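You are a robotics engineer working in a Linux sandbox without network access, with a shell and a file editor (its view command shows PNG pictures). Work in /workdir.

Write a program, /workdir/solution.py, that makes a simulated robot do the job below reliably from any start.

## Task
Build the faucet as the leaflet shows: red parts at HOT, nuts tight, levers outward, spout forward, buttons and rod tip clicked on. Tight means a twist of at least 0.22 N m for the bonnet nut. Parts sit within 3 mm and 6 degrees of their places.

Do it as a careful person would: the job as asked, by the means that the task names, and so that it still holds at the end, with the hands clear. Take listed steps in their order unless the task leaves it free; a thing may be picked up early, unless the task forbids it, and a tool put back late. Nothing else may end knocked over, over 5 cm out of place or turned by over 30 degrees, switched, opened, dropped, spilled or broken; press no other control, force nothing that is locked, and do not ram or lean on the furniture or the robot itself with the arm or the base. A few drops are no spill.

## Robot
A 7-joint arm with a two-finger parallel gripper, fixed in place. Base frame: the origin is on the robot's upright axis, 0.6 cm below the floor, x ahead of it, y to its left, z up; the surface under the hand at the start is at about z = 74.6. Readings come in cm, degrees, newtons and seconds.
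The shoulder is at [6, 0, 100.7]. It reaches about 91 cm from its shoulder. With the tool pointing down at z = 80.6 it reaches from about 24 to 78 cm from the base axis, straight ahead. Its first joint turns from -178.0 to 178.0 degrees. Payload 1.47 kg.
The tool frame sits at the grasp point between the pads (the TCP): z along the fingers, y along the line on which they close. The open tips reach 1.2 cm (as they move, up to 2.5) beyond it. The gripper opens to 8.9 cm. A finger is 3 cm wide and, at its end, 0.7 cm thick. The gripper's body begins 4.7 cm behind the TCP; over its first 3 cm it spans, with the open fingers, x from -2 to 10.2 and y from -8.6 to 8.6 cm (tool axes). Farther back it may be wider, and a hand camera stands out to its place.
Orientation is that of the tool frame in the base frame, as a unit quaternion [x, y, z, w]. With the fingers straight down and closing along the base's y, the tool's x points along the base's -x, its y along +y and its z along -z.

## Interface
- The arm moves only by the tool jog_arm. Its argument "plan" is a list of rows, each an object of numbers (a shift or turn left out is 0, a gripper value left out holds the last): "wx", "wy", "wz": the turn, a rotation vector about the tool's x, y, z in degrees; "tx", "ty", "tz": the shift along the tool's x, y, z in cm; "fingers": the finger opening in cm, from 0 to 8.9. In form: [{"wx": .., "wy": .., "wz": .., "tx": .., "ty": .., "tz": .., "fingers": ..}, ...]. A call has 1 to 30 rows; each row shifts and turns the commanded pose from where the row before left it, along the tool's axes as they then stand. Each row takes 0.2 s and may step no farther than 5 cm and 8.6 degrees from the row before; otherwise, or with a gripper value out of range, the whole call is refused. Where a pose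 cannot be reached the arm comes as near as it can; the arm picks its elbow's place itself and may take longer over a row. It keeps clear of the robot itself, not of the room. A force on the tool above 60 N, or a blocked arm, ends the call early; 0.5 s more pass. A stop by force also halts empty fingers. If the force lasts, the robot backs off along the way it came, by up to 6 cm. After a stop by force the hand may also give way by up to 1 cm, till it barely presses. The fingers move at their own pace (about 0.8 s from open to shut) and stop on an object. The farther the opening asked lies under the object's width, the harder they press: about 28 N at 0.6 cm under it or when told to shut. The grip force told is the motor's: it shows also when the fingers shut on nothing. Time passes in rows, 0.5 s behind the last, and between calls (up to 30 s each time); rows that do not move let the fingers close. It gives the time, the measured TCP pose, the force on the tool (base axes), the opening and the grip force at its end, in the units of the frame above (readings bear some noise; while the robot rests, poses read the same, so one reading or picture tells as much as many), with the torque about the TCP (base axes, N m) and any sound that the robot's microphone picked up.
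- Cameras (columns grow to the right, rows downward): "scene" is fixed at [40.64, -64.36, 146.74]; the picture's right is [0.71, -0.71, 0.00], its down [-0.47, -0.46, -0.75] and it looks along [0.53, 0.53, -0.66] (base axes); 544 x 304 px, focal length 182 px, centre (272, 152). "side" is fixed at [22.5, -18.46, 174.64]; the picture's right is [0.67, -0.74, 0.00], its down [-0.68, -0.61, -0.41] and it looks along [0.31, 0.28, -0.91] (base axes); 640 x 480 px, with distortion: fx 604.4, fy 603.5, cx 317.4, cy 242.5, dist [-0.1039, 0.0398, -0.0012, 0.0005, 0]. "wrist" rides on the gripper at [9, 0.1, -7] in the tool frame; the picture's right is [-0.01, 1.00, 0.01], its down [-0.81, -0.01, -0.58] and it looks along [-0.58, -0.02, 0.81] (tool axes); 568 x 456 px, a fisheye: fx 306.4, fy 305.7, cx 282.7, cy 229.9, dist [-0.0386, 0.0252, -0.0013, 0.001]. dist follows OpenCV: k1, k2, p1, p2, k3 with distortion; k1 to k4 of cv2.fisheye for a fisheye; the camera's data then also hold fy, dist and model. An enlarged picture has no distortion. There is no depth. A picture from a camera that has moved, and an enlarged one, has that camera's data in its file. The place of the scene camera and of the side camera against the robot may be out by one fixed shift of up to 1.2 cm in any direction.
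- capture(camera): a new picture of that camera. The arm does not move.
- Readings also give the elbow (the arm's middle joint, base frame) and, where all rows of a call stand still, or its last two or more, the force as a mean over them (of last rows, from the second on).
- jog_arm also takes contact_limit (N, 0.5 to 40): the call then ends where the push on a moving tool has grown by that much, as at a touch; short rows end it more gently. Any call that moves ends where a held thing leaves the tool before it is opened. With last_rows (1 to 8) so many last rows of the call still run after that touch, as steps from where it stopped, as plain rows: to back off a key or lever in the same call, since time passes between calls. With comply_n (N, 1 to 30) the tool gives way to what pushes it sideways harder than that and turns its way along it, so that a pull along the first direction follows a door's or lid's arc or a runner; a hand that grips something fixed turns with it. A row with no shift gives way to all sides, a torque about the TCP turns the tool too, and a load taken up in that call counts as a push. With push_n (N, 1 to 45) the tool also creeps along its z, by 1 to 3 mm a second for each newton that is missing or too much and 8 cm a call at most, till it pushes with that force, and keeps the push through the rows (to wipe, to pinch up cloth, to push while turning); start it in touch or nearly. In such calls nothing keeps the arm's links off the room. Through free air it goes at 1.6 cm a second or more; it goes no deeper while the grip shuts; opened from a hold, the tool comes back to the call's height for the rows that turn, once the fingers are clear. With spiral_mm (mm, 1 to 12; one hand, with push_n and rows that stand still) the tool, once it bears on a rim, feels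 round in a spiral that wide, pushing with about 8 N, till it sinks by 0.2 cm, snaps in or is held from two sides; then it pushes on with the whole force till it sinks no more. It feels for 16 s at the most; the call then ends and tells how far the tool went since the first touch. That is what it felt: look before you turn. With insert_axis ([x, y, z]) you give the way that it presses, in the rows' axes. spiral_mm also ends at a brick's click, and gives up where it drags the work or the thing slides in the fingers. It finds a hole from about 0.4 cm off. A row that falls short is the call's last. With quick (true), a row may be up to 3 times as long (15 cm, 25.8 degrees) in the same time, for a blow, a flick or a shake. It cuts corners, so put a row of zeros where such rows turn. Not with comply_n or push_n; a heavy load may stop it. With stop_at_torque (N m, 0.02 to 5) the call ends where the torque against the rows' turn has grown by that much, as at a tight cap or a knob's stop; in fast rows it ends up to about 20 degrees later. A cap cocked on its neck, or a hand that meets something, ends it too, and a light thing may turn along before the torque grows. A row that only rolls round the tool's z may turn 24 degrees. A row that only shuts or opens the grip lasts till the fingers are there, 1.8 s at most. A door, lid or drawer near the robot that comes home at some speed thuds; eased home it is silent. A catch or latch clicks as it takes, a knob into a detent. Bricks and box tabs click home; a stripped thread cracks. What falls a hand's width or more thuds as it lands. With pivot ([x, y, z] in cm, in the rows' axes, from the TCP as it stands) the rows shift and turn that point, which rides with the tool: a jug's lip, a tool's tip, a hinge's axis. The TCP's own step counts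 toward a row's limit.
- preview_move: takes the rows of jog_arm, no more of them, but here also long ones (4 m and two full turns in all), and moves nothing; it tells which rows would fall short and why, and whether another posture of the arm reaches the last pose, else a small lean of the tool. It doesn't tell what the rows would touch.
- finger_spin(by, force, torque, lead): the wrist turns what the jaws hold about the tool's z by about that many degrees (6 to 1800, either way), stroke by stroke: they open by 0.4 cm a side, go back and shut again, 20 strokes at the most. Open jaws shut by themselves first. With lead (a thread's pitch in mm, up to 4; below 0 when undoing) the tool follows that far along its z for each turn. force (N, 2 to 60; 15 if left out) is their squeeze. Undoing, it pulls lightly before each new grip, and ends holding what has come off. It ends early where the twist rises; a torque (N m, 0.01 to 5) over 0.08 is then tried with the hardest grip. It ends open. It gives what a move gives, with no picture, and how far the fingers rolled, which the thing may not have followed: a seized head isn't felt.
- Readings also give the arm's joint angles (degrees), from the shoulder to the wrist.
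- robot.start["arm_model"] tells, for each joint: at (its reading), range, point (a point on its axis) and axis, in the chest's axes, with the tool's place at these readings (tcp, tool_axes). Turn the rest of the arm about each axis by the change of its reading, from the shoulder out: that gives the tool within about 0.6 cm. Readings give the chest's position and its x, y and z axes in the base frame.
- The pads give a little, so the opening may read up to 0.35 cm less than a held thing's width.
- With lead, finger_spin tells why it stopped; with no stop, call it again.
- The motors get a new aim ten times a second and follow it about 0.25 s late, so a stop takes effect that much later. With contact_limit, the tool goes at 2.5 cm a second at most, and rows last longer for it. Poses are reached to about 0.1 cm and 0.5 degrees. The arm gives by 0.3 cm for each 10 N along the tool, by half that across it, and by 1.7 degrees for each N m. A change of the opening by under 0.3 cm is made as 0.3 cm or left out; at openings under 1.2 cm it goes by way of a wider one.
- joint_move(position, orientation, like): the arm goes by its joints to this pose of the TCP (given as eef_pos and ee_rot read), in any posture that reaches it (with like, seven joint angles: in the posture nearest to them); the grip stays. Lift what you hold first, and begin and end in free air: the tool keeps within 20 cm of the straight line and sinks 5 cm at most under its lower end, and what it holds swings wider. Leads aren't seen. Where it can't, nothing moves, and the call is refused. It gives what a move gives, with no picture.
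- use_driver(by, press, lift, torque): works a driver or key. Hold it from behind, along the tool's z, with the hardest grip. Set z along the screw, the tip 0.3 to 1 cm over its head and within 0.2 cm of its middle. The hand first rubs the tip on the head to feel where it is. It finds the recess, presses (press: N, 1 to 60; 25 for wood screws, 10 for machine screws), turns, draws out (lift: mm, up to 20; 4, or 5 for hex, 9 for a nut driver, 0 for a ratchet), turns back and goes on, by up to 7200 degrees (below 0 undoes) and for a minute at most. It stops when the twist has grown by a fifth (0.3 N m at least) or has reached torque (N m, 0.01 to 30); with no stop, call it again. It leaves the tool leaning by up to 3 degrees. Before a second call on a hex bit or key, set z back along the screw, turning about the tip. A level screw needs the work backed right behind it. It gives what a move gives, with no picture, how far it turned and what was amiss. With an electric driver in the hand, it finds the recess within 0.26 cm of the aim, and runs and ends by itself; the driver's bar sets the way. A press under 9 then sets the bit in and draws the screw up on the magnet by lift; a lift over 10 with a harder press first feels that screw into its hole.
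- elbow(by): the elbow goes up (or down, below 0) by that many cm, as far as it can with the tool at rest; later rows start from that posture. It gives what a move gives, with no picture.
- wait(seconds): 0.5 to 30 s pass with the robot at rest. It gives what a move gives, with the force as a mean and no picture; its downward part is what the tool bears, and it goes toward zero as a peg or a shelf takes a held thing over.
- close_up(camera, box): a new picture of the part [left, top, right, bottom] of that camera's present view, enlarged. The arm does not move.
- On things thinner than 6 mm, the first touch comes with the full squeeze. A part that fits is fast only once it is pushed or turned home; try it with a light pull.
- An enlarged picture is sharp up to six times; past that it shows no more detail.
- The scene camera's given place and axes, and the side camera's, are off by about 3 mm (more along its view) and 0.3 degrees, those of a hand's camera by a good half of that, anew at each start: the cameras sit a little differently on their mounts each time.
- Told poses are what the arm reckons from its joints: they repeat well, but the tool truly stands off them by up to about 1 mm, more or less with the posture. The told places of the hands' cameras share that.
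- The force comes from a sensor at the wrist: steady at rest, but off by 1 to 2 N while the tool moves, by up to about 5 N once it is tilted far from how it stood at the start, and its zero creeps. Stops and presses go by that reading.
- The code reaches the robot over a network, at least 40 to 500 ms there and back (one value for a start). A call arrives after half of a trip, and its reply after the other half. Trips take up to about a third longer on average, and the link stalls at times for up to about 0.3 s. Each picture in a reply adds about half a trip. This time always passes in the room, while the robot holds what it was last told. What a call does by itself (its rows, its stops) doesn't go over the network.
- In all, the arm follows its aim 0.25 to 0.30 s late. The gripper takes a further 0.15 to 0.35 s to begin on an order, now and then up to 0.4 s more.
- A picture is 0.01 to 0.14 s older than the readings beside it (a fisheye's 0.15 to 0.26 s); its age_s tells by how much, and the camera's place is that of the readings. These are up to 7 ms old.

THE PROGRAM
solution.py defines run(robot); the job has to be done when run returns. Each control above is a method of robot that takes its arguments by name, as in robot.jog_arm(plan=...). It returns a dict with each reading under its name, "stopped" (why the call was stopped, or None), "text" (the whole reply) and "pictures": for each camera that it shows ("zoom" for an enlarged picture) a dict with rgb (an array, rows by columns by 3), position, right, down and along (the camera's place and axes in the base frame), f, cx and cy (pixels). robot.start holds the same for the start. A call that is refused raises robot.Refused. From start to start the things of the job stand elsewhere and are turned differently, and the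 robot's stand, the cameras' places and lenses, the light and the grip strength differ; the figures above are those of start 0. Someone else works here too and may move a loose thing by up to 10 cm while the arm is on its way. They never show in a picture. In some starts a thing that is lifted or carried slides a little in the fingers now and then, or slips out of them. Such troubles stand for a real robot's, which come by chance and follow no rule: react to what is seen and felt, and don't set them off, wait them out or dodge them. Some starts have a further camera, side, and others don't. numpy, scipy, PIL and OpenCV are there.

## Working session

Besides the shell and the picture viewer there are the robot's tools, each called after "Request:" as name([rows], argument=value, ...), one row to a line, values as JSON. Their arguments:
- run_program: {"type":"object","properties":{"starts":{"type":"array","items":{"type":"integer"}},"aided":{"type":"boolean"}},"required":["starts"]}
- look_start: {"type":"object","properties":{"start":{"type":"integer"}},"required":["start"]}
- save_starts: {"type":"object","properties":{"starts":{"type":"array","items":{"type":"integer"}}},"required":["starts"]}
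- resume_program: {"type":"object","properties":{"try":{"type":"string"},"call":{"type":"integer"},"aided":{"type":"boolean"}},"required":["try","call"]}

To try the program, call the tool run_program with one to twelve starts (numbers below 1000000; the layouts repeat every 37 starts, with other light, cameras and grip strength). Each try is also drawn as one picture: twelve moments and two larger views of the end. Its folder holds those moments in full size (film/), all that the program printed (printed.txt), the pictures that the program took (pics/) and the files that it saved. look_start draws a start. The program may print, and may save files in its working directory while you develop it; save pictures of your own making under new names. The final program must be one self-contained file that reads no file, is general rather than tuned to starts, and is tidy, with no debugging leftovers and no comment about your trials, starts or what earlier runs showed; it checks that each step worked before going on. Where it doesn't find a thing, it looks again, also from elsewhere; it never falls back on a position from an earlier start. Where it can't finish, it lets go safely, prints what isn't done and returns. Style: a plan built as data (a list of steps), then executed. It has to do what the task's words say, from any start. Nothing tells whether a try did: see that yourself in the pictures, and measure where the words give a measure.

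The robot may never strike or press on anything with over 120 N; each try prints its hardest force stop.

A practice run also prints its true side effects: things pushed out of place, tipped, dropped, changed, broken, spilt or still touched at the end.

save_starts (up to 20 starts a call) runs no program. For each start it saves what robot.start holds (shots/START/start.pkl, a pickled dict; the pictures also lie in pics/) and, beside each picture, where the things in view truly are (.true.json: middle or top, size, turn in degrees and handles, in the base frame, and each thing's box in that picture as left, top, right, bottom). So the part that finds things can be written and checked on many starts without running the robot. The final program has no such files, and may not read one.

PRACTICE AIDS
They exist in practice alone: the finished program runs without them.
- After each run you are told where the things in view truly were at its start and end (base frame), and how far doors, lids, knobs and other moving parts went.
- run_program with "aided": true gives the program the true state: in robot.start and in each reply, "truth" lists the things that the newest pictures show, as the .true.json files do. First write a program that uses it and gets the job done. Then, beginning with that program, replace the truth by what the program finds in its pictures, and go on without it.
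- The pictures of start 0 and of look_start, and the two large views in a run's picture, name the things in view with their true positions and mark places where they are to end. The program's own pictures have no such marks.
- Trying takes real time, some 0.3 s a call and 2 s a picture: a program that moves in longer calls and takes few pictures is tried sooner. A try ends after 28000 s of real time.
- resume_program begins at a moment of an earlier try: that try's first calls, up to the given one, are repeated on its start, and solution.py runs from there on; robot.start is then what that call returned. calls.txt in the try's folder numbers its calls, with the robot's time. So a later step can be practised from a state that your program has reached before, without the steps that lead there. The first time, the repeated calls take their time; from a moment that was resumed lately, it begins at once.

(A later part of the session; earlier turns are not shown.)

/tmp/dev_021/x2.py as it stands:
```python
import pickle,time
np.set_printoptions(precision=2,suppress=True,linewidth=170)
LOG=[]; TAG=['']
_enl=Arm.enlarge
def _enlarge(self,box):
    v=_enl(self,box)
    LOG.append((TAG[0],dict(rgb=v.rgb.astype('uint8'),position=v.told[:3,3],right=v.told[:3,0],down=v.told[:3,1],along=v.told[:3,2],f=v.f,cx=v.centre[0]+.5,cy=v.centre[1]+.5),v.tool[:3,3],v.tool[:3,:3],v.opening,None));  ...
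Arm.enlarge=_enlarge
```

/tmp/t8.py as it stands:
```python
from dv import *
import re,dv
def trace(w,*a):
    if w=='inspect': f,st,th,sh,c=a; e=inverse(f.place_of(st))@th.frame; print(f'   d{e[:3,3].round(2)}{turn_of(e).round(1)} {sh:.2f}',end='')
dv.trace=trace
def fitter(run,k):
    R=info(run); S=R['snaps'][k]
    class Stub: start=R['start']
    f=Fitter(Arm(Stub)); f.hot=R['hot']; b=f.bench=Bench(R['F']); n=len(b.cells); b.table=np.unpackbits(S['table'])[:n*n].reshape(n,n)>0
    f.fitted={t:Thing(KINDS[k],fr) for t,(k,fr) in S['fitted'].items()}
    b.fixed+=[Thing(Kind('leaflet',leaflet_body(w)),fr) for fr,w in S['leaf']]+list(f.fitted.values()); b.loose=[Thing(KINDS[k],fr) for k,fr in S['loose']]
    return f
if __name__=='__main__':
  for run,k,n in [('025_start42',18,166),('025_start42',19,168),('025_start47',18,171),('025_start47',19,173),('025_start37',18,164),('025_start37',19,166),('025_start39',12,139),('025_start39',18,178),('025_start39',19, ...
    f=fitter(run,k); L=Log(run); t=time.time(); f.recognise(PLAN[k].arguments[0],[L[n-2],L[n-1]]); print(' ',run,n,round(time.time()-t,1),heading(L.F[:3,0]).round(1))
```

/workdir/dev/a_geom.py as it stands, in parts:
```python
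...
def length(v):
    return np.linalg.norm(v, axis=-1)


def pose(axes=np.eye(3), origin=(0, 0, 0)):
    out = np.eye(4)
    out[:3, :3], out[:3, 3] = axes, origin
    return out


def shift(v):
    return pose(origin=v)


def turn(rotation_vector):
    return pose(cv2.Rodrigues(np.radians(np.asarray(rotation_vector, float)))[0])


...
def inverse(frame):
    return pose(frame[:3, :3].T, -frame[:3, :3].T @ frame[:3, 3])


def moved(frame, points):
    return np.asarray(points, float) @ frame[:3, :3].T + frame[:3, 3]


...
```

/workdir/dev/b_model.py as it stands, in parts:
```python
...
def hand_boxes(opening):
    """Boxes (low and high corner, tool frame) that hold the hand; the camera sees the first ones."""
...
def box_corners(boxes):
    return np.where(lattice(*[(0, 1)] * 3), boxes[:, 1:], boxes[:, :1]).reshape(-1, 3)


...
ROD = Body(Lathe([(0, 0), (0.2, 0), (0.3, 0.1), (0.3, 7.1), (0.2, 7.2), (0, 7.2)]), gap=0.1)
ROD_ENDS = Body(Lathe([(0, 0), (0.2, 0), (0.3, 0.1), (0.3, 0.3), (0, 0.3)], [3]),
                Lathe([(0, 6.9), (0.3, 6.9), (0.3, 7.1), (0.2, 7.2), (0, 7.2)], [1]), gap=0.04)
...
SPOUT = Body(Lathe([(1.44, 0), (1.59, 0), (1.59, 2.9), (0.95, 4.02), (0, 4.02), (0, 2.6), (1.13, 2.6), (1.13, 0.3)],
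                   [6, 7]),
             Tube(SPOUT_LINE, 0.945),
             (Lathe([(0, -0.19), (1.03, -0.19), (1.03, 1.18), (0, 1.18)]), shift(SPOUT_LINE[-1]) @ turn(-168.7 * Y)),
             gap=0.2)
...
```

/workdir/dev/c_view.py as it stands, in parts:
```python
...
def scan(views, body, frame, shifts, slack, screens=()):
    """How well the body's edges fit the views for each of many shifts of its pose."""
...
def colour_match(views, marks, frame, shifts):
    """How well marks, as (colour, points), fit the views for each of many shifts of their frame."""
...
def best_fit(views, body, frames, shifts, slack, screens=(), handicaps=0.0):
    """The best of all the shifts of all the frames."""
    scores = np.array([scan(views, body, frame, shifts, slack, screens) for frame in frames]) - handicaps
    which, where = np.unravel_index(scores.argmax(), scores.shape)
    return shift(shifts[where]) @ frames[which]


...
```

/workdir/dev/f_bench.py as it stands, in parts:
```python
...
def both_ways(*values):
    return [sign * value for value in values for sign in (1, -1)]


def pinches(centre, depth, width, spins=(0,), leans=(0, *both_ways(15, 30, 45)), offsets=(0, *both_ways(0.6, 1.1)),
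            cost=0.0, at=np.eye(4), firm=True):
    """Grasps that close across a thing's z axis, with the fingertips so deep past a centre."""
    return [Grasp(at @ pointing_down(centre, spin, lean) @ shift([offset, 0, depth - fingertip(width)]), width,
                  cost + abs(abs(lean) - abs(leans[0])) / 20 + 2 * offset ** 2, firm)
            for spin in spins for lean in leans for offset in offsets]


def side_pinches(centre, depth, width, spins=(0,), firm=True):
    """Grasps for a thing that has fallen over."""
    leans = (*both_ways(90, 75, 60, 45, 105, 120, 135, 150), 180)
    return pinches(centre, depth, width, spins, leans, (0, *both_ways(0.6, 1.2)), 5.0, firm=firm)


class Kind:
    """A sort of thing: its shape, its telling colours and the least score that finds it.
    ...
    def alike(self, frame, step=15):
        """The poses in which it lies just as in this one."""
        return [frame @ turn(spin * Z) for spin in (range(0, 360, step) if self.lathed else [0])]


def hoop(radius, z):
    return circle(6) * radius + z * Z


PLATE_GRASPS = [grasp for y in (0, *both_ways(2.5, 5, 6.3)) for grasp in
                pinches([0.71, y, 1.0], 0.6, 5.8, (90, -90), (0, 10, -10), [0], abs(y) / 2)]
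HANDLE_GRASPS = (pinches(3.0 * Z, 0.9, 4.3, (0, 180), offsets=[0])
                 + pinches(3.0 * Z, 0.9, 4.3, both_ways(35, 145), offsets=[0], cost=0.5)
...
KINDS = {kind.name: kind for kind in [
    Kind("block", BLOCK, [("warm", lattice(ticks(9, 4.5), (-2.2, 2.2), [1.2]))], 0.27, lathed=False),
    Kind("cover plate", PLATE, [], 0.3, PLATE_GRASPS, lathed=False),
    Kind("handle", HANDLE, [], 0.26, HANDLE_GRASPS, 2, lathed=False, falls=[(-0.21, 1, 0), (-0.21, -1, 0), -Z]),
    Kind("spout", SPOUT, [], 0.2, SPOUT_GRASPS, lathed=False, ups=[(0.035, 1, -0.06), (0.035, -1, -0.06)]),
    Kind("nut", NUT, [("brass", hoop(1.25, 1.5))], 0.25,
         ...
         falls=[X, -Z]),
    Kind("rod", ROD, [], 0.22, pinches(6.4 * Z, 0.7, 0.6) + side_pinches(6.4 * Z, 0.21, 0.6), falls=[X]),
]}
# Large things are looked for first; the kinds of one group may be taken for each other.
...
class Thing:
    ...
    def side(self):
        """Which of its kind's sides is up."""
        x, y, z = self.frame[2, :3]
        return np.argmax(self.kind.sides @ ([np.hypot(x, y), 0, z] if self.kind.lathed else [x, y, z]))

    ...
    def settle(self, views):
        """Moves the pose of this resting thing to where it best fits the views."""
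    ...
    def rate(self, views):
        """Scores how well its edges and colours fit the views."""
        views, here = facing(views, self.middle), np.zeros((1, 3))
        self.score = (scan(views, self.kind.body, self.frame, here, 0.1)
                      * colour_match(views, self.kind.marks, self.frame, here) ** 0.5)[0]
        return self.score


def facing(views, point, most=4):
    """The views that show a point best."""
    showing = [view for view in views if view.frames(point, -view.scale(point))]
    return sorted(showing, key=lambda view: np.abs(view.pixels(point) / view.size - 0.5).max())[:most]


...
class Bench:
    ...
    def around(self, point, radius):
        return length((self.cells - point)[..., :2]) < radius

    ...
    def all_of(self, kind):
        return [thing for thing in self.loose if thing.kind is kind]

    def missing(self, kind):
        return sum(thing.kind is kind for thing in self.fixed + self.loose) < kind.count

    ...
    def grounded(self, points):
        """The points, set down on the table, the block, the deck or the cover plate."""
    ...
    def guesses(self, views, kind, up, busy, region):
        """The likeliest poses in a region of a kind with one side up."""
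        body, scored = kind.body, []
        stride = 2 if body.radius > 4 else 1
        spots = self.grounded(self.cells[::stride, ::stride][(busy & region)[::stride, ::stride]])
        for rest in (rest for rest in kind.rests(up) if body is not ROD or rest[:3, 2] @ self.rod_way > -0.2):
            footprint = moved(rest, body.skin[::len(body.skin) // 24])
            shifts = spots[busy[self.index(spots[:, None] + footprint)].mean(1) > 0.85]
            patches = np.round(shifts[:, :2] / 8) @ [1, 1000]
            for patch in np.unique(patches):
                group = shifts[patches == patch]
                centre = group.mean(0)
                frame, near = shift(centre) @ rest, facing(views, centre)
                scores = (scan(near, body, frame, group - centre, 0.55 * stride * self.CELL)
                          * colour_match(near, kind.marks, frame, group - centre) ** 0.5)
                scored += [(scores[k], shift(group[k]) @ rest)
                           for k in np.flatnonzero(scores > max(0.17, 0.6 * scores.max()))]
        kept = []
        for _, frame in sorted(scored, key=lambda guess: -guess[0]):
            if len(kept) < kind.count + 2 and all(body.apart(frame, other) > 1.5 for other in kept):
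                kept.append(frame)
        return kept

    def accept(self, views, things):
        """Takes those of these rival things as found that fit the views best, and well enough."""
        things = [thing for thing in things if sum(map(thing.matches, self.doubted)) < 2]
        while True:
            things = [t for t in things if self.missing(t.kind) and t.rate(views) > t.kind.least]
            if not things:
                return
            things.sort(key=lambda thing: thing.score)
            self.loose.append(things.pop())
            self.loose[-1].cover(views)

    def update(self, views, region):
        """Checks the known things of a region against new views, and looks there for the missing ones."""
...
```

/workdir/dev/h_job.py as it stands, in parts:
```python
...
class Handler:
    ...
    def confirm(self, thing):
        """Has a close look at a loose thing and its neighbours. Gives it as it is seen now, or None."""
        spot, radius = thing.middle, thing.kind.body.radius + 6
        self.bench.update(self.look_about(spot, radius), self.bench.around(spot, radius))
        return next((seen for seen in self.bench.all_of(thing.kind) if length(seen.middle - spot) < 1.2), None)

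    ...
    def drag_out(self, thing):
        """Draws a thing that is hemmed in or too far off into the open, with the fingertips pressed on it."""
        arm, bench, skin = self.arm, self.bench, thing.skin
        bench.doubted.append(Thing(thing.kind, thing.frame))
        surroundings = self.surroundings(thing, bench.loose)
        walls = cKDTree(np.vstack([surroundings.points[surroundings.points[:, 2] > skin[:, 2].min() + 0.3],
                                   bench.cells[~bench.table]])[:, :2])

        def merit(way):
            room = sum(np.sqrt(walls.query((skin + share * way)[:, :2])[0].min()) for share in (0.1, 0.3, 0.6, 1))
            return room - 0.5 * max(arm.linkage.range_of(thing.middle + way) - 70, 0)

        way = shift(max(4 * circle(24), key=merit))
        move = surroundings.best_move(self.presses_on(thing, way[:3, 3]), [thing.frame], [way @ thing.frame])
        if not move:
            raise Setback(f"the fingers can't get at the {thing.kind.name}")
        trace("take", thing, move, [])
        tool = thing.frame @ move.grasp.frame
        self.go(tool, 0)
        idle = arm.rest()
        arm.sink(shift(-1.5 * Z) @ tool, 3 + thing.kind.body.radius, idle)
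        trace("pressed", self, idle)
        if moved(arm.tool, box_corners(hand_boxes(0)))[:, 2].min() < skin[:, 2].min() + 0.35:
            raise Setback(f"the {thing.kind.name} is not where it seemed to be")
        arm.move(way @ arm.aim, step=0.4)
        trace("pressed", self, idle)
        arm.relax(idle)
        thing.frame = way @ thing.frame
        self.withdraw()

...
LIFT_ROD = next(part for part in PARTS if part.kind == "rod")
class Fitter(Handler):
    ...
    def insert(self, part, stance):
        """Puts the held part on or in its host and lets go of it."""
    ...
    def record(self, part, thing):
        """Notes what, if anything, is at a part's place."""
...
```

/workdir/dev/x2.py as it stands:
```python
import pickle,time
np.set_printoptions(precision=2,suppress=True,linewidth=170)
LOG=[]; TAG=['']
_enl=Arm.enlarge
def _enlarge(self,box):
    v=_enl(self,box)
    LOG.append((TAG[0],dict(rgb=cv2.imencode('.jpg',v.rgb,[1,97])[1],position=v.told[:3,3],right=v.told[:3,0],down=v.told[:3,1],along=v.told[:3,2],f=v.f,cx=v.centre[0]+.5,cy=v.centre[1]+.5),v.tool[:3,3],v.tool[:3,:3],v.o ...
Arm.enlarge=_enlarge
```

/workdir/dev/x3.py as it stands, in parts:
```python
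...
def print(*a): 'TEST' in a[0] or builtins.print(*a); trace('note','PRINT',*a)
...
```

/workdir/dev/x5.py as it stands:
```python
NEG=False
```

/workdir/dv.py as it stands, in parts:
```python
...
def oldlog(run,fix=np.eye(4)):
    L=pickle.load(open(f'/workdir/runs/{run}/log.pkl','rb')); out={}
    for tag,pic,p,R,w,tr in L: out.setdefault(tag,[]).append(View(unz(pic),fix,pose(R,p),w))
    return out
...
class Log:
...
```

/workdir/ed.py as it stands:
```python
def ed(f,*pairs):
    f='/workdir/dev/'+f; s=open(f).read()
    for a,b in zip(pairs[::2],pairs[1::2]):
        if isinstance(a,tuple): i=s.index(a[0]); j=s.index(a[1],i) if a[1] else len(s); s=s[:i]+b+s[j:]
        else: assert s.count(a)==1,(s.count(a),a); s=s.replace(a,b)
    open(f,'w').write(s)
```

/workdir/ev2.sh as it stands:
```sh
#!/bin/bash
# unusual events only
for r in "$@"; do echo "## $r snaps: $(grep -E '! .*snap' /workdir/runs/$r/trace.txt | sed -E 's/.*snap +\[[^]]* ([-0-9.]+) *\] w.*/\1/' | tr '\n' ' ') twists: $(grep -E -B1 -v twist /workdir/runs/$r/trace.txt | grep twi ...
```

View /tmp/m.png

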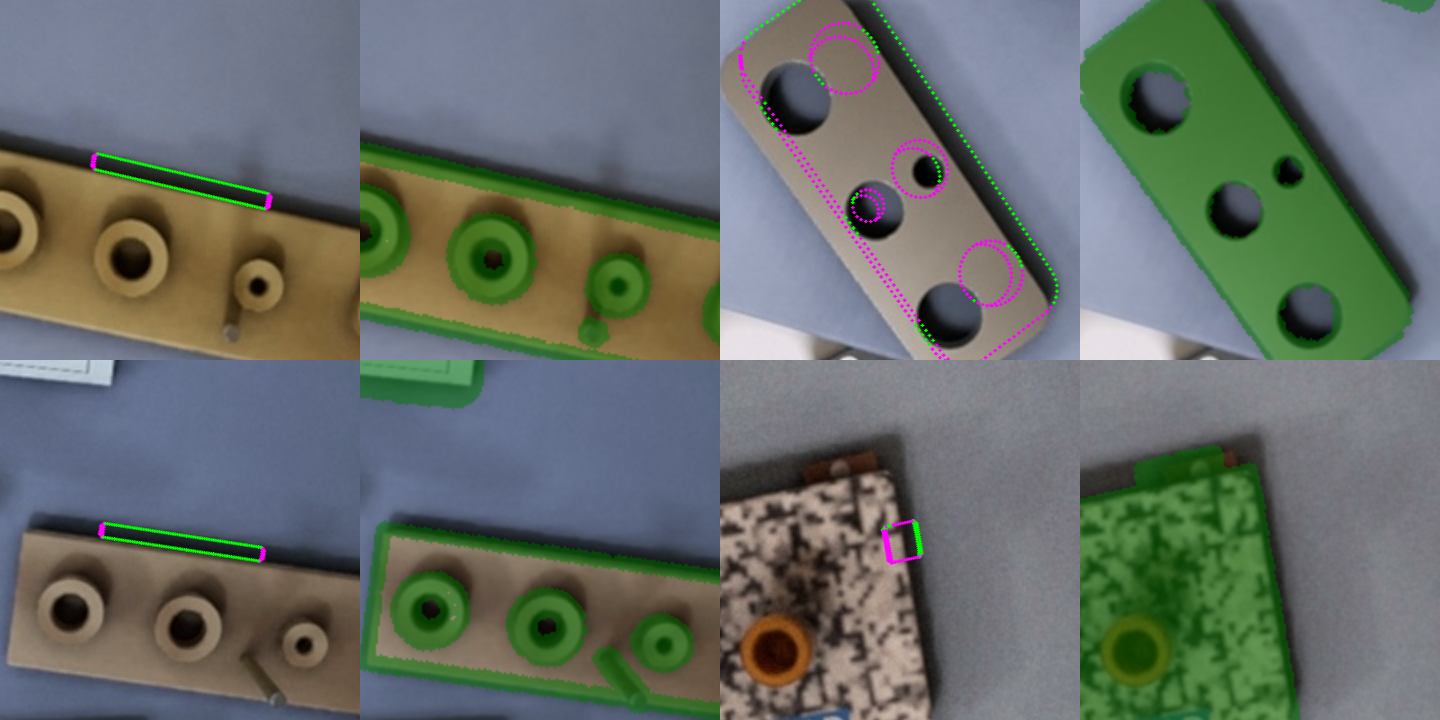

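```bash
cd /workdir && cat > /tmp/t13.py <<'E'
import sys; sys.path.insert(0,'/tmp')
from t8 import *
import re,os
kind=KINDS['rod']; here=np.zeros((1,3))
def rep(tag,t,views):
    views=facing(views,t.middle); ax=t.frame[:3,2]
    print(tag,f's{t.side} {t.rate(views):.2f} steel {colour_match(views,[("steel",np.linspace(2,7,6)[:,None]*Z)],t.frame,here)[0]:.2f} top {colour_match(views,[("steel",hoop(.1,7.1))],t.frame,here)[0]:.2f} beyond',scan(views,ROD,t.frame,np.outer([-7.2,7.2],ax),.1).round(2),'ends',scan(views,ROD_ENDS,t.frame,here,.1).round(2),moved(inverse(F),t.middle).round(1))
for run in sorted(os.listdir('/workdir/runs')):
    if run<'023' or not os.path.exists(f'/workdir/runs/{run}/log.pkl'): continue
    T=open(f'/workdir/runs/{run}/trace.txt').read(); M=re.findall(r'\[(\d+)\|\d+\] take rod sc([.\d]+) s(\d) @\[(.*?)\]',T)
    M=[m for m in M if float(m[1])>0 and (m[2]=='1' or run>'039')]
    if not M: continue
    L=Log(run); F=L.F
    for n,sc,s,p in M:
        n=int(n); p=moved(F,np.array(p.split(),float)); views=[L[n-2],L[n-1]]
        frames=[shift(p)@turn(y*Z)@turn(90*X)@shift(-3.6*Z) for y in range(0,180,3)] if s=='1' else [shift(p-3.6*Z)]
        t=Thing(kind,best_fit(views,ROD,frames,here,.1)).settle(views); rep(f'{run} {n}',t,views)
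E
time ./py /tmp/t13.py
```

```text
024_start6 32 s1 0.44 steel 0.98 top 0.96 beyond [0.02 0.06] ends [0.34] [ 13.4 -20.4  -2.8]
024_start6 36 s1 0.46 steel 0.79 top 0.76 beyond [0.01 0.04] ends [0.31] [ 11.3 -18.3  -2.8]
024_start6 43 s1 0.45 steel 0.97 top 0.98 beyond [0.02 0.05] ends [0.37] [ 11.2 -18.4  -2.8]
024_start6 49 s1 0.47 steel 0.80 top 0.57 beyond [0.03 0.04] ends [0.33] [ 11.4 -18.4  -2.8]
024_start6 55 s1 0.45 steel 0.96 top 0.97 beyond [0.02 0.05] ends [0.35] [ 11.2 -18.4  -2.8]
027_start77 99 s1 0.48 steel 1.00 top 0.96 beyond [0.04 0.02] ends [0.43] [  2.5 -18.9  -2.8]
027_start77 108 s1 0.47 steel 1.00 top 0.97 beyond [0.04 0.04] ends [0.41] [  2.5 -19.   -2.7]
027_start77 115 s1 0.50 steel 0.99 top 0.98 beyond [0.03 0.02] ends [0.44] [  2.5 -19.   -2.7]
033_start77 43 s1 0.43 steel 0.89 top 0.96 beyond [0.03 0.02] ends [0.24] [20.3  0.1 -2.7]
033_start77 62 s1 0.48 steel 0.72 top 0.67 beyond [0.02 0.03] ends [0.38] [20.2  0.2 -2.8]
033_start77 64 s1 0.48 steel 0.67 top 0.59 beyond [0.03 0.03] ends [0.36] [16.7  0.8 -2.7]
033_start77 69 s1 0.51 steel 0.79 top 0.77 beyond [0.02 0.02] ends [0.43] [ -7.1 -39.5  -2.6]
033_start77 74 s1 0.45 steel 1.00 top 0.98 beyond [0.04 0.03] ends [0.46] [  7.2 -45.8  -2.8]
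033_start77 79 s1 0.52 steel 0.72 top 0.67 beyond [0.02 0.02] ends [0.44] [ -7.5 -48.7  -2.6]
033_start77 84 s1 0.49 steel 0.88 top 0.80 beyond [0.02 0.03] ends [0.42] [ -8.  -33.8  -2.8]
033_start77 89 s1 0.50 steel 0.73 top 0.65 beyond [0.02 0.01] ends [0.4] [ -7.2 -49.5  -2.6]
037_start74 37 s1 0.43 steel 1.00 top 0.71 beyond [0.02 0.01] ends [0.26] [-7.5 37.4 -2.3]
038_start74 37 s1 0.37 steel 1.00 top 0.96 beyond [0.03 0.03] ends [0.39] [ -7.5 -44.5  -2.7]
039_start77 85 s0 0.54 steel 0.64 top 0.92 beyond [0.06 0.02] ends [0.46] [ 10.3 -15.7   1.8]
039_start79 85 s0 0.50 steel 0.39 top 0.95 beyond [0.02 0.11] ends [0.49] [  1.4 -28.5   1.8]
039_start80 85 s0 0.43 steel 0.35 top 0.91 beyond [-0.01  0.07] ends [0.38] [ 16.5 -29.4   1.8]
039_start81 96 s0 0.54 steel 0.78 top 0.90 beyond [0.15 0.11] ends [0.49] [  6.6 -27.5   1.8]
039_start82 91 s0 0.47 steel 0.63 top 0.99 beyond [0.04 0.07] ends [0.37] [  3.2 -23.    1.8]
039_start83 85 s0 0.52 steel 0.82 top 1.00 beyond [0.08 0.05] ends [0.42] [  8.6 -33.    1.8]
039_start84 90 s0 0.52 steel 0.36 top 0.89 beyond [0.05 0.05] ends [0.42] [  6.8 -34.5   1.8]
040_start12 191 s0 0.50 steel 0.71 top 0.95 beyond [0.11 0.04] ends [0.45] [  7.6 -27.6   1.8]
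040_start13 164 s0 0.49 steel 0.45 top 1.00 beyond [0.11 0.06] ends [0.44] [  5.2 -33.2   1.8]
040_start14 85 s0 0.51 steel 0.73 top 0.99 beyond [0.02 0.02] ends [0.46] [ 11.9 -21.6   1.8]
040_start15 89 s0 0.49 steel 0.47 top 1.00 beyond [-0.04  0.06] ends [0.37] [  6.8 -33.6   1.8]
040_start16 125 s0 0.56 steel 0.75 top 0.89 beyond [0.08 0.05] ends [0.5] [ 10.8 -32.7   1.8]
040_start17 287 s1 0.27 steel 1.00 top 1.00 beyond [0.06 0.08] ends [0.05] [  1.4 -11.6  -2.6]
040_start17 292 s1 0.36 steel 0.72 top 0.86 beyond [0.33 0.02] ends [0.21] [  6.4 -27.3  -2.9]
040_start17 294 s1 0.37 steel 0.58 top 0.87 beyond [0.34 0.02] ends [0.21] [  8.8 -24.6  -2.9]
040_start17 298 s1 0.28 steel 0.72 top 0.69 beyond [0.18 0.26] ends [0.09] [  4.7 -16.   -2.8]
040_start17 300 s1 0.27 steel 0.75 top 0.68 beyond [0.21 0.26] ends [0.1] [  9.2 -16.3  -2.8]
040_start17 304 s1 0.30 steel 0.45 top 0.43 beyond [0.03 0.26] ends [0.16] [  5.4 -17.5  -2.9]
040_start17 308 s1 0.29 steel 0.42 top 0.45 beyond [0.03 0.26] ends [0.15] [  5.4 -17.5  -2.8]
040_start17 312 s1 0.49 steel 1.00 top 0.91 beyond [0.04 0.03] ends [0.43] [  0.6 -30.3  -2.6]
040_start18 85 s0 0.54 steel 0.35 top 1.00 beyond [0.08 0.04] ends [0.48] [  8.3 -26.2   1.8]
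real	0m13.722s
user	0m12.792s
sys	0m1.041s
```

```bash
cd /workdir && python3 - <<'E'
from ed import ed
ed('f_bench.py',
'''        return [frame @ turn(spin * Z) for spin in (range(0, 360, step) if self.lathed else [0])]
''','''        return [frame @ turn(spin * Z) for spin in (range(0, 360, step) if self.lathed else [0])]

    def scores(self, views, frame, shifts, slack):
        """How well its edges and colours fit the views, for each of many shifts of a pose."""
        edges = scan(views, self.body, frame, shifts, slack)
        if self.body is ROD and abs(frame[2, 2]) < 0.9:
            # A strip of shadow looks like a lying rod, but runs on past its ends.
            edges -= np.max([scan(views, ROD, frame @ shift(end * Z), shifts, slack) for end in both_ways(7.2)], 0)
        return edges * colour_match(views, self.marks, frame, shifts) ** 0.5
''',
'''    Kind("rod", ROD, [], 0.22, pinches(6.4 * Z, 0.7, 0.6) + side_pinches(6.4 * Z, 0.21, 0.6), falls=[X]),
''','''    Kind("rod", ROD, [("steel", hoop(0.1, 7.1))], 0.22,
         pinches(6.4 * Z, 0.7, 0.6) + side_pinches(6.4 * Z, 0.21, 0.6), falls=[X]),
''',
'''        """Scores how well its edges and colours fit the views."""
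        views, here = facing(views, self.middle), np.zeros((1, 3))
        self.score = (scan(views, self.kind.body, self.frame, here, 0.1)
                      * colour_match(views, self.kind.marks, self.frame, here) ** 0.5)[0]
''','''        self.score = self.kind.scores(facing(views, self.middle), self.frame, np.zeros((1, 3)), 0.1)[0]
''',
'''                frame, near = shift(centre) @ rest, facing(views, centre)
                scores = (scan(near, body, frame, group - centre, 0.55 * stride * self.CELL)
                          * colour_match(near, kind.marks, frame, group - centre) ** 0.5)
''','''                slack = 0.55 * stride * self.CELL
                scores = kind.scores(facing(views, centre), shift(centre) @ rest, group - centre, slack)
''',
'''        kept = []
        for _, frame in sorted(scored, key=lambda guess: -guess[0]):
            if len(kept) < kind.count + 2 and all(''','''        kept, most = [], 8 if body is ROD else kind.count + 2
        for _, frame in sorted(scored, key=lambda guess: -guess[0]):
            if len(kept) < most and all(''',
'''    def accept(self, views, things):
        """Takes those of these rival things as found that fit the views best, and well enough."""
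        things = [thing for thing in things if sum(map(thing.matches, self.doubted)) < 2]
        while True:
            things = [t for t in things if self.missing(t.kind) and t.rate(views) > t.kind.least]
''','''    def credible(self, views, thing):
        """Whether a thing could lie so, and fits the views well enough."""
        skin, doubts = thing.skin[::5], sum(map(thing.matches, self.doubted))
        buried = np.mean(skin[:, 2] < self.grounded(skin)[:, 2] - 0.45)
        return buried < 0.15 and thing.rate(views) > thing.kind.least * max(1, (doubts + 1) / 2)

    def accept(self, views, things):
        """Takes those of these rival things as found that fit the views best."""
        while True:
            things = [thing for thing in things if self.missing(thing.kind) and self.credible(views, thing)]
''')
E
grep -n "kind.marks" dev/h_job.py; grep -h -A2 "take.*lean" runs/03[0-3]*/trace.txt runs/039_start79/trace.txt runs/040_start17/trace.txt runs/02[4-7]*/trace.txt | grep -B1 -A1 pressed | cut -c1-130 | head -60
```

```text
516:            colour = colour_match(views, kind.marks, thing.frame, square(0, 1))[0]
518:            if share * colour ** 0.5 > least * (kind.least if kind.marks else max(kind.least, 0.26)):
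[2|11] take spout sc0.40 s0 @[ 22.8 -50.   -1.7] cost 9.2+0.7+0.7 lean94 to[ 13. -49.  -1.] []
[2|25] pressed tip z-1.16 F[ 4.  1. 11.] clicks0 bend[0.45 0.11 1.5 ]
[2|26] pressed tip z-2.61 F[2. 1. 2.] clicks0 bend[0.02 0.02 0.05]
[6|45] take spout sc0.37 s0 @[ 17.9 -46.2  -1.6] cost 8.5+0.3+0.6 lean113 to[ -6. -56.  -1.] []
--
[62|329] take rod sc0.49 s1 @[20.2  0.2 -2.8] cost 0.0+0.4+0.1 lean90 to[13.  1. -3.] []
[62|338] pressed tip z-2.43 F[-2. -1.  9.] clicks0 bend[ 0.13 -0.13  0.61]
[62|339] pressed tip z-2.41 F[ 3. -0.  6.] clicks0 bend[ 0.36 -0.03  0.63]
[64|352] take rod sc0.50 s1 @[16.7  0.8 -2.7] cost 5.0+0.0+0.0 lean90 to[ -5. -43.  -3.] []
--
[111|838] take spout sc0.40 s0 @[ 22.9 -50.   -1.7] cost 9.2+0.6+0.6 lean94 to[ 13. -49.  -1.] []
[111|852] pressed tip z-1.14 F[ 5.  1. 12.] clicks1 bend[0.44 0.13 1.51]
[111|853] pressed tip z-2.60 F[2. 1. 2.] clicks1 bend[ 0.01 -0.02  0.05]
[115|872] take spout sc0.36 s0 @[ 18.1 -45.7  -1.7] cost 8.5+0.8+0.7 lean93 to[ -6. -56.  -1.] []
--
[60|299] take cover plate sc0.32 s0 @[ 11.  -23.1  -2.2] cost 0.0+2.3+0.1 lean9 to[  6. -24.  -3.] []
[60|308] pressed tip z-0.45 F[-4. -3. 16.] clicks0 bend[0.18 0.14 1.  ]
[60|309] pressed tip z-0.45 F[ 2.  4. 12.] clicks0 bend[0.35 0.62 1.  ]
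[62|323] take cover plate sc0.31 s0 @[  8.  -24.6  -2.5] cost 1.3+1.9+0.1 lean5 to[  5. -24.  -3.] []
[62|338] pressed tip z-1.77 F[-0. -0.  8.] clicks0 bend[0.17 0.05 0.55]
[62|339] pressed tip z-2.42 F[ 0. -0. -0.] clicks0 bend[ 0.03 -0.06 -0.1 ]
[66|357] take cover plate sc0.35 s0 @[  5.9 -23.6  -2.2] cost 0.0+0.1+0.1 lean17 to[  3. -21.  -3.] []
[66|372] pressed tip z-1.22 F[-2. -1. 12.] clicks0 bend[0.17 0.13 0.85]
[66|373] pressed tip z-1.20 F[ 3.  1. 10.] clicks0 bend[0.45 0.19 0.87]
[68|386] take cover plate sc0.35 s0 @[  3.1 -22.5  -2. ] cost 0.0+0.0+0.0 lean18 to[  0. -21.  -3.] []
[68|396] pressed tip z-0.96 F[0. 0. 0.] clicks0 bend[ 0.05 -0.04  0.02]
[68|397] pressed tip z-0.97 F[ 0.  0. -0.] clicks0 bend[-0.03  0.01  0.01]
--
[75|429] take cover plate sc0.31 s0 @[  0.  -21.8  -2.5] cost 3.4+0.8+0.1 lean8 to[  1. -17.  -3.] []
[75|442] pressed tip z-1.84 F[-2. -1. 13.] clicks0 bend[0.26 0.18 0.88]
[75|443] pressed tip z-1.83 F[ 5. -4. 12.] clicks0 bend[ 0.78 -0.13  0.89]
[77|456] take cover plate sc0.32 s0 @[  0.  -18.6  -2.6] cost 3.4+1.5+0.6 lean7 to[ -1. -15.  -3.] []
[77|467] pressed tip z-1.84 F[-2. -2. 14.] clicks0 bend[0.14 0.12 0.75]
[77|468] pressed tip z-1.81 F[ 6. -1. 11.] clicks0 bend[ 0.63 -0.03  0.78]
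[81|490] take cover plate sc0.30 s0 @[ -0.3 -18.6  -2.5] cost 4.4+2.2+4.4 lean8 to[ -2. -22.  -3.] []
[81|502] pressed tip z-1.55 F[-2. -2. 15.] clicks0 bend[0.21 0.09 0.92]
[81|503] pressed tip z-1.52 F[-1. -1. 14.] clicks0 bend[0.28 0.04 0.95]
--
--
[287|1855] take rod sc0.31 s1 @[  1.5 -11.   -2.7] cost 3.4+0.9+0.2 lean90 to[  7. -14.  -3.] []
[287|1866] pressed tip z-3.03 F[-1. -1.  7.] clicks0 bend[0.06 0.08 0.29]
[287|1866] PRINT lift rod: the rod is not where it seemed to be
[292|1892] take rod sc0.34 s1 @[  6.3 -27.2  -2.8] cost 0.0+4.5+0.1 lean90 to[ 11. -27.  -3.] []
[292|1899] pressed tip z-1.83 F[-3. -3. 10.] clicks0 bend[0.09 0.1  0.64]
[292|1900] pressed tip z-1.83 F[-1. -4.  9.] clicks0 bend[ 0.2  -0.19  0.64]
[294|1912] take rod sc0.37 s1 @[  8.8 -24.6  -2.9] cost 0.0+0.0+0.0 lean90 to[ 14. -24.  -3.] []
[294|1919] pressed tip z-1.84 F[-2. -2.  9.] clicks0 bend[0.14 0.04 0.7 ]
[294|1920] pressed tip z-1.84 F[ 1. -4.  8.] clicks0 bend[ 0.31 -0.22  0.7 ]
[298|1940] take rod sc0.28 s1 @[  4.6 -15.8  -2.8] cost 1.3+4.2+0.0 lean90 to[ 11. -18.  -3.] []
[298|1947] pressed tip z-1.81 F[-2. -1.  8.] clicks0 bend[0.02 0.17 0.59]
[298|1948] pressed tip z-1.83 F[-2. -3.  8.] clicks0 bend[0.12 0.05 0.57]
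[300|1960] take rod sc0.26 s1 @[  8.7 -16.   -2.8] cost 0.0+4.1+0.0 lean90 to[ 15. -16.  -3.] []
[300|1967] pressed tip z-1.83 F[-2. -1.  8.] clicks0 bend[0.06 0.13 0.59]
[300|1968] pressed tip z-1.84 F[ 0. -2.  8.] clicks0 bend[ 0.16 -0.02  0.58]
[304|1989] take rod sc0.30 s1 @[  5.2 -17.4  -2.9] cost 5.6+4.8+0.5 lean92 to[  7. -22.  -3.] []
[304|1996] pressed tip z-1.75 F[ 0. -2.  7.] clicks0 bend[0.16 0.   0.47]
[304|1997] pressed tip z-2.21 F[ 0.  0. -0.] clicks0 bend[-0.01 -0.    0.01]
[308|2015] take rod sc0.29 s1 @[  5.2 -17.4  -2.8] cost 0.0+4.5+0.2 lean90 to[  7. -22.  -3.] []
[308|2022] pressed tip z-1.82 F[-3. -2. 11.] clicks0 bend[0.03 0.08 0.65]
[308|2023] pressed tip z-1.83 F[1. 1. 8.] clicks0 bend[0.23 0.26 0.64]
```

```bash
cd /workdir && python3 - <<'E'
from ed import ed
ed('f_bench.py','hoop(0.1, 7.1))], 0.22,','hoop(0.1, 7.1))], 0.24,')
ed('h_job.py',
'''        if moved(arm.tool, box_corners(hand_boxes(0)))[:, 2].min() < skin[:, 2].min() + 0.35:
''','''        lowest = skin[:, 2].min() + 0.35 if thing.kind.body is SPOUT else skin[:, 2].max() - 0.3
        if not lowest < moved(arm.tool, box_corners(hand_boxes(0)))[:, 2].min() < skin[:, 2].max() + 0.45:
''')
E
cat > /tmp/t14.py <<'E'
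# replay confirm() for every take of the given runs, from scratch (all kinds upset)
import sys; sys.path.insert(0,'/tmp')
from t8 import *
import re,os
for run in sys.argv[2:]:
    T=open(f'/workdir/runs/{run}/trace.txt').read(); L=Log(run); F=L.F
    for sec in T.split('=====')[1:]:
        k=int(sec.split()[0])
        for n,name,sc,s,p in re.findall(r'\[(\d+)\|\d+\] take (.*?) sc([.\d]+) s(\d) @\[(.*?)\]',sec):
            if float(sc)==0 or not re.search(sys.argv[1],name): continue
            f=fitter(run,k); b=f.bench; n=int(n); p=moved(F,np.array(p.split(),float)); kind=KINDS[name]; b.upset.add(kind)
            b.loose=[t for t in b.loose if t.kind is not kind]; t0=time.time()
            b.update([L[n-2],L[n-1]],b.around(p,kind.body.radius+6))
            print(run,n,name,sc,s,'->',[(t.side.item(),round(float(t.score),2),length(t.middle-p).round(1).item()) for t in b.all_of(kind)],f'{time.time()-t0:.0f}s')
E
(./py /tmp/t14.py 'rod$|plate' 040_start17 & ./py /tmp/t14.py 'rod$' 027_start77 033_start77 038_start74 039_start79 039_start80; ./py /tmp/t14.py 'ring|spout' 039_start82 040_start15 027_start45; wait) | sort
```

```text
027_start45 137 spout 0.36 0 -> [(0, 0.35, 0.0)] 2s
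027_start45 173 ring 0.52 0 -> [(0, 0.52, 0.1)] 1s
027_start45 181 spout 0.39 0 -> [(0, 0.38, 0.1)] 2s
027_start77 108 rod 0.49 1 -> [(1, 0.39, 0.1)] 2s
027_start77 115 rod 0.51 1 -> [(1, 0.43, 0.1)] 4s
027_start77 92 rod 0.57 0 -> [(0, 0.53, 0.0)] 2s
027_start77 99 rod 0.49 1 -> [(1, 0.4, 0.2)] 2s
033_start77 2 rod 0.55 0 -> [(0, 0.51, 0.0)] 2s
033_start77 35 rod 0.45 0 -> [(0, 0.32, 1.1)] 2s
033_start77 43 rod 0.47 1 -> [(1, 0.45, 0.1)] 1s
033_start77 54 rod 0.43 0 -> [] 2s
033_start77 62 rod 0.49 1 -> [(1, 0.39, 0.0)] 2s
033_start77 64 rod 0.50 1 -> [(1, 0.37, 0.0)] 2s
033_start77 69 rod 0.53 1 -> [(1, 0.38, 0.1)] 1s
033_start77 74 rod 0.48 1 -> [(1, 0.4, 0.1)] 1s
033_start77 79 rod 0.53 1 -> [(1, 0.41, 0.1)] 1s
033_start77 84 rod 0.52 1 -> [(1, 0.4, 0.1)] 1s
033_start77 89 rod 0.50 1 -> [(1, 0.41, 0.4)] 1s
038_start74 37 rod 0.37 1 -> [] 0s
039_start79 85 rod 0.51 0 -> [(0, 0.48, 0.1)] 2s
039_start80 85 rod 0.45 0 -> [(0, 0.41, 0.0)] 2s
039_start82 109 ring 0.29 0 -> [(0, 0.29, 0.1)] 1s
039_start82 111 spout 0.36 0 -> [(0, 0.36, 0.1)] 3s
039_start82 116 ring 0.58 0 -> [(0, 0.58, 0.1)] 1s
039_start82 124 spout 0.38 0 -> [(0, 0.37, 0.0)] 2s
040_start15 107 ring 0.59 0 -> [(0, 0.59, 0.0)] 1s
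040_start15 115 spout 0.43 0 -> [(0, 0.42, 0.0)] 3s
040_start15 120 spout 0.43 0 -> [(0, 0.42, 0.1)] 2s
040_start17 137 cover plate 0.58 0 -> [(0, 0.57, 0.0)] 3s
040_start17 27 cover plate 0.56 0 -> [(0, 0.55, 0.0)] 4s
040_start17 287 rod 0.31 1 -> [] 2s
040_start17 292 rod 0.34 1 -> [] 1s
040_start17 294 rod 0.37 1 -> [] 1s
040_start17 298 rod 0.28 1 -> [(0, 0.25, 9.1)] 2s
040_start17 300 rod 0.26 1 -> [] 1s
040_start17 304 rod 0.30 1 -> [] 3s
040_start17 308 rod 0.29 1 -> [] 3s
040_start17 312 rod 0.50 1 -> [(1, 0.41, 0.0)] 1s
040_start17 33 cover plate 0.57 0 -> [(0, 0.56, 0.0)] 3s
040_start17 60 cover plate 0.32 0 -> [] 3s
040_start17 62 cover plate 0.31 0 -> [] 5s
040_start17 66 cover plate 0.35 0 -> [] 4s
040_start17 68 cover plate 0.35 0 -> [] 4s
040_start17 75 cover plate 0.31 0 -> [] 5s
040_start17 77 cover plate 0.32 0 -> [] 5s
040_start17 81 cover plate 0.30 0 -> [] 4s
```

```bash
cd /workdir && grep -E "^\[(35|54)\|.*take" runs/033_start77/trace.txt; cat > /tmp/t15.py <<'E'
import sys; sys.path.insert(0,'/tmp')
from t8 import *
run='038_start74'; L=Log(run); F=L.F; f=fitter(run,9); b=f.bench; kind=KINDS['rod']; f.record(LIFT_ROD,None)
p=moved(F,[-7.5,-44.4,-2.7]); b.upset.add(kind); b.update([L[35],L[36]],b.around(p,9.6)); print([(t.score,t.middle-p) for t in b.all_of(kind)])
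E
./py /tmp/t15.py
```

```text
[35|187] take rod sc0.45 s0 @[ 16.  -10.2   0.6] cost 0.0+0.0+0.0 lean0 to[3. 0. 0.] []
[54|290] take rod sc0.43 s0 @[ 15.6 -12.3   0.6] cost 0.0+0.0+0.0 lean0 to[3. 0. 0.] []
[(np.float64(0.34305413984343264), array([ 0.037, -0.103, -0.06 ]))]
```

```bash
cd /workdir; ./build.sh dev/x2.py dev/x3.py dev/x5.py; python3 -c "import solution" && echo ok
```

```text
ok
```

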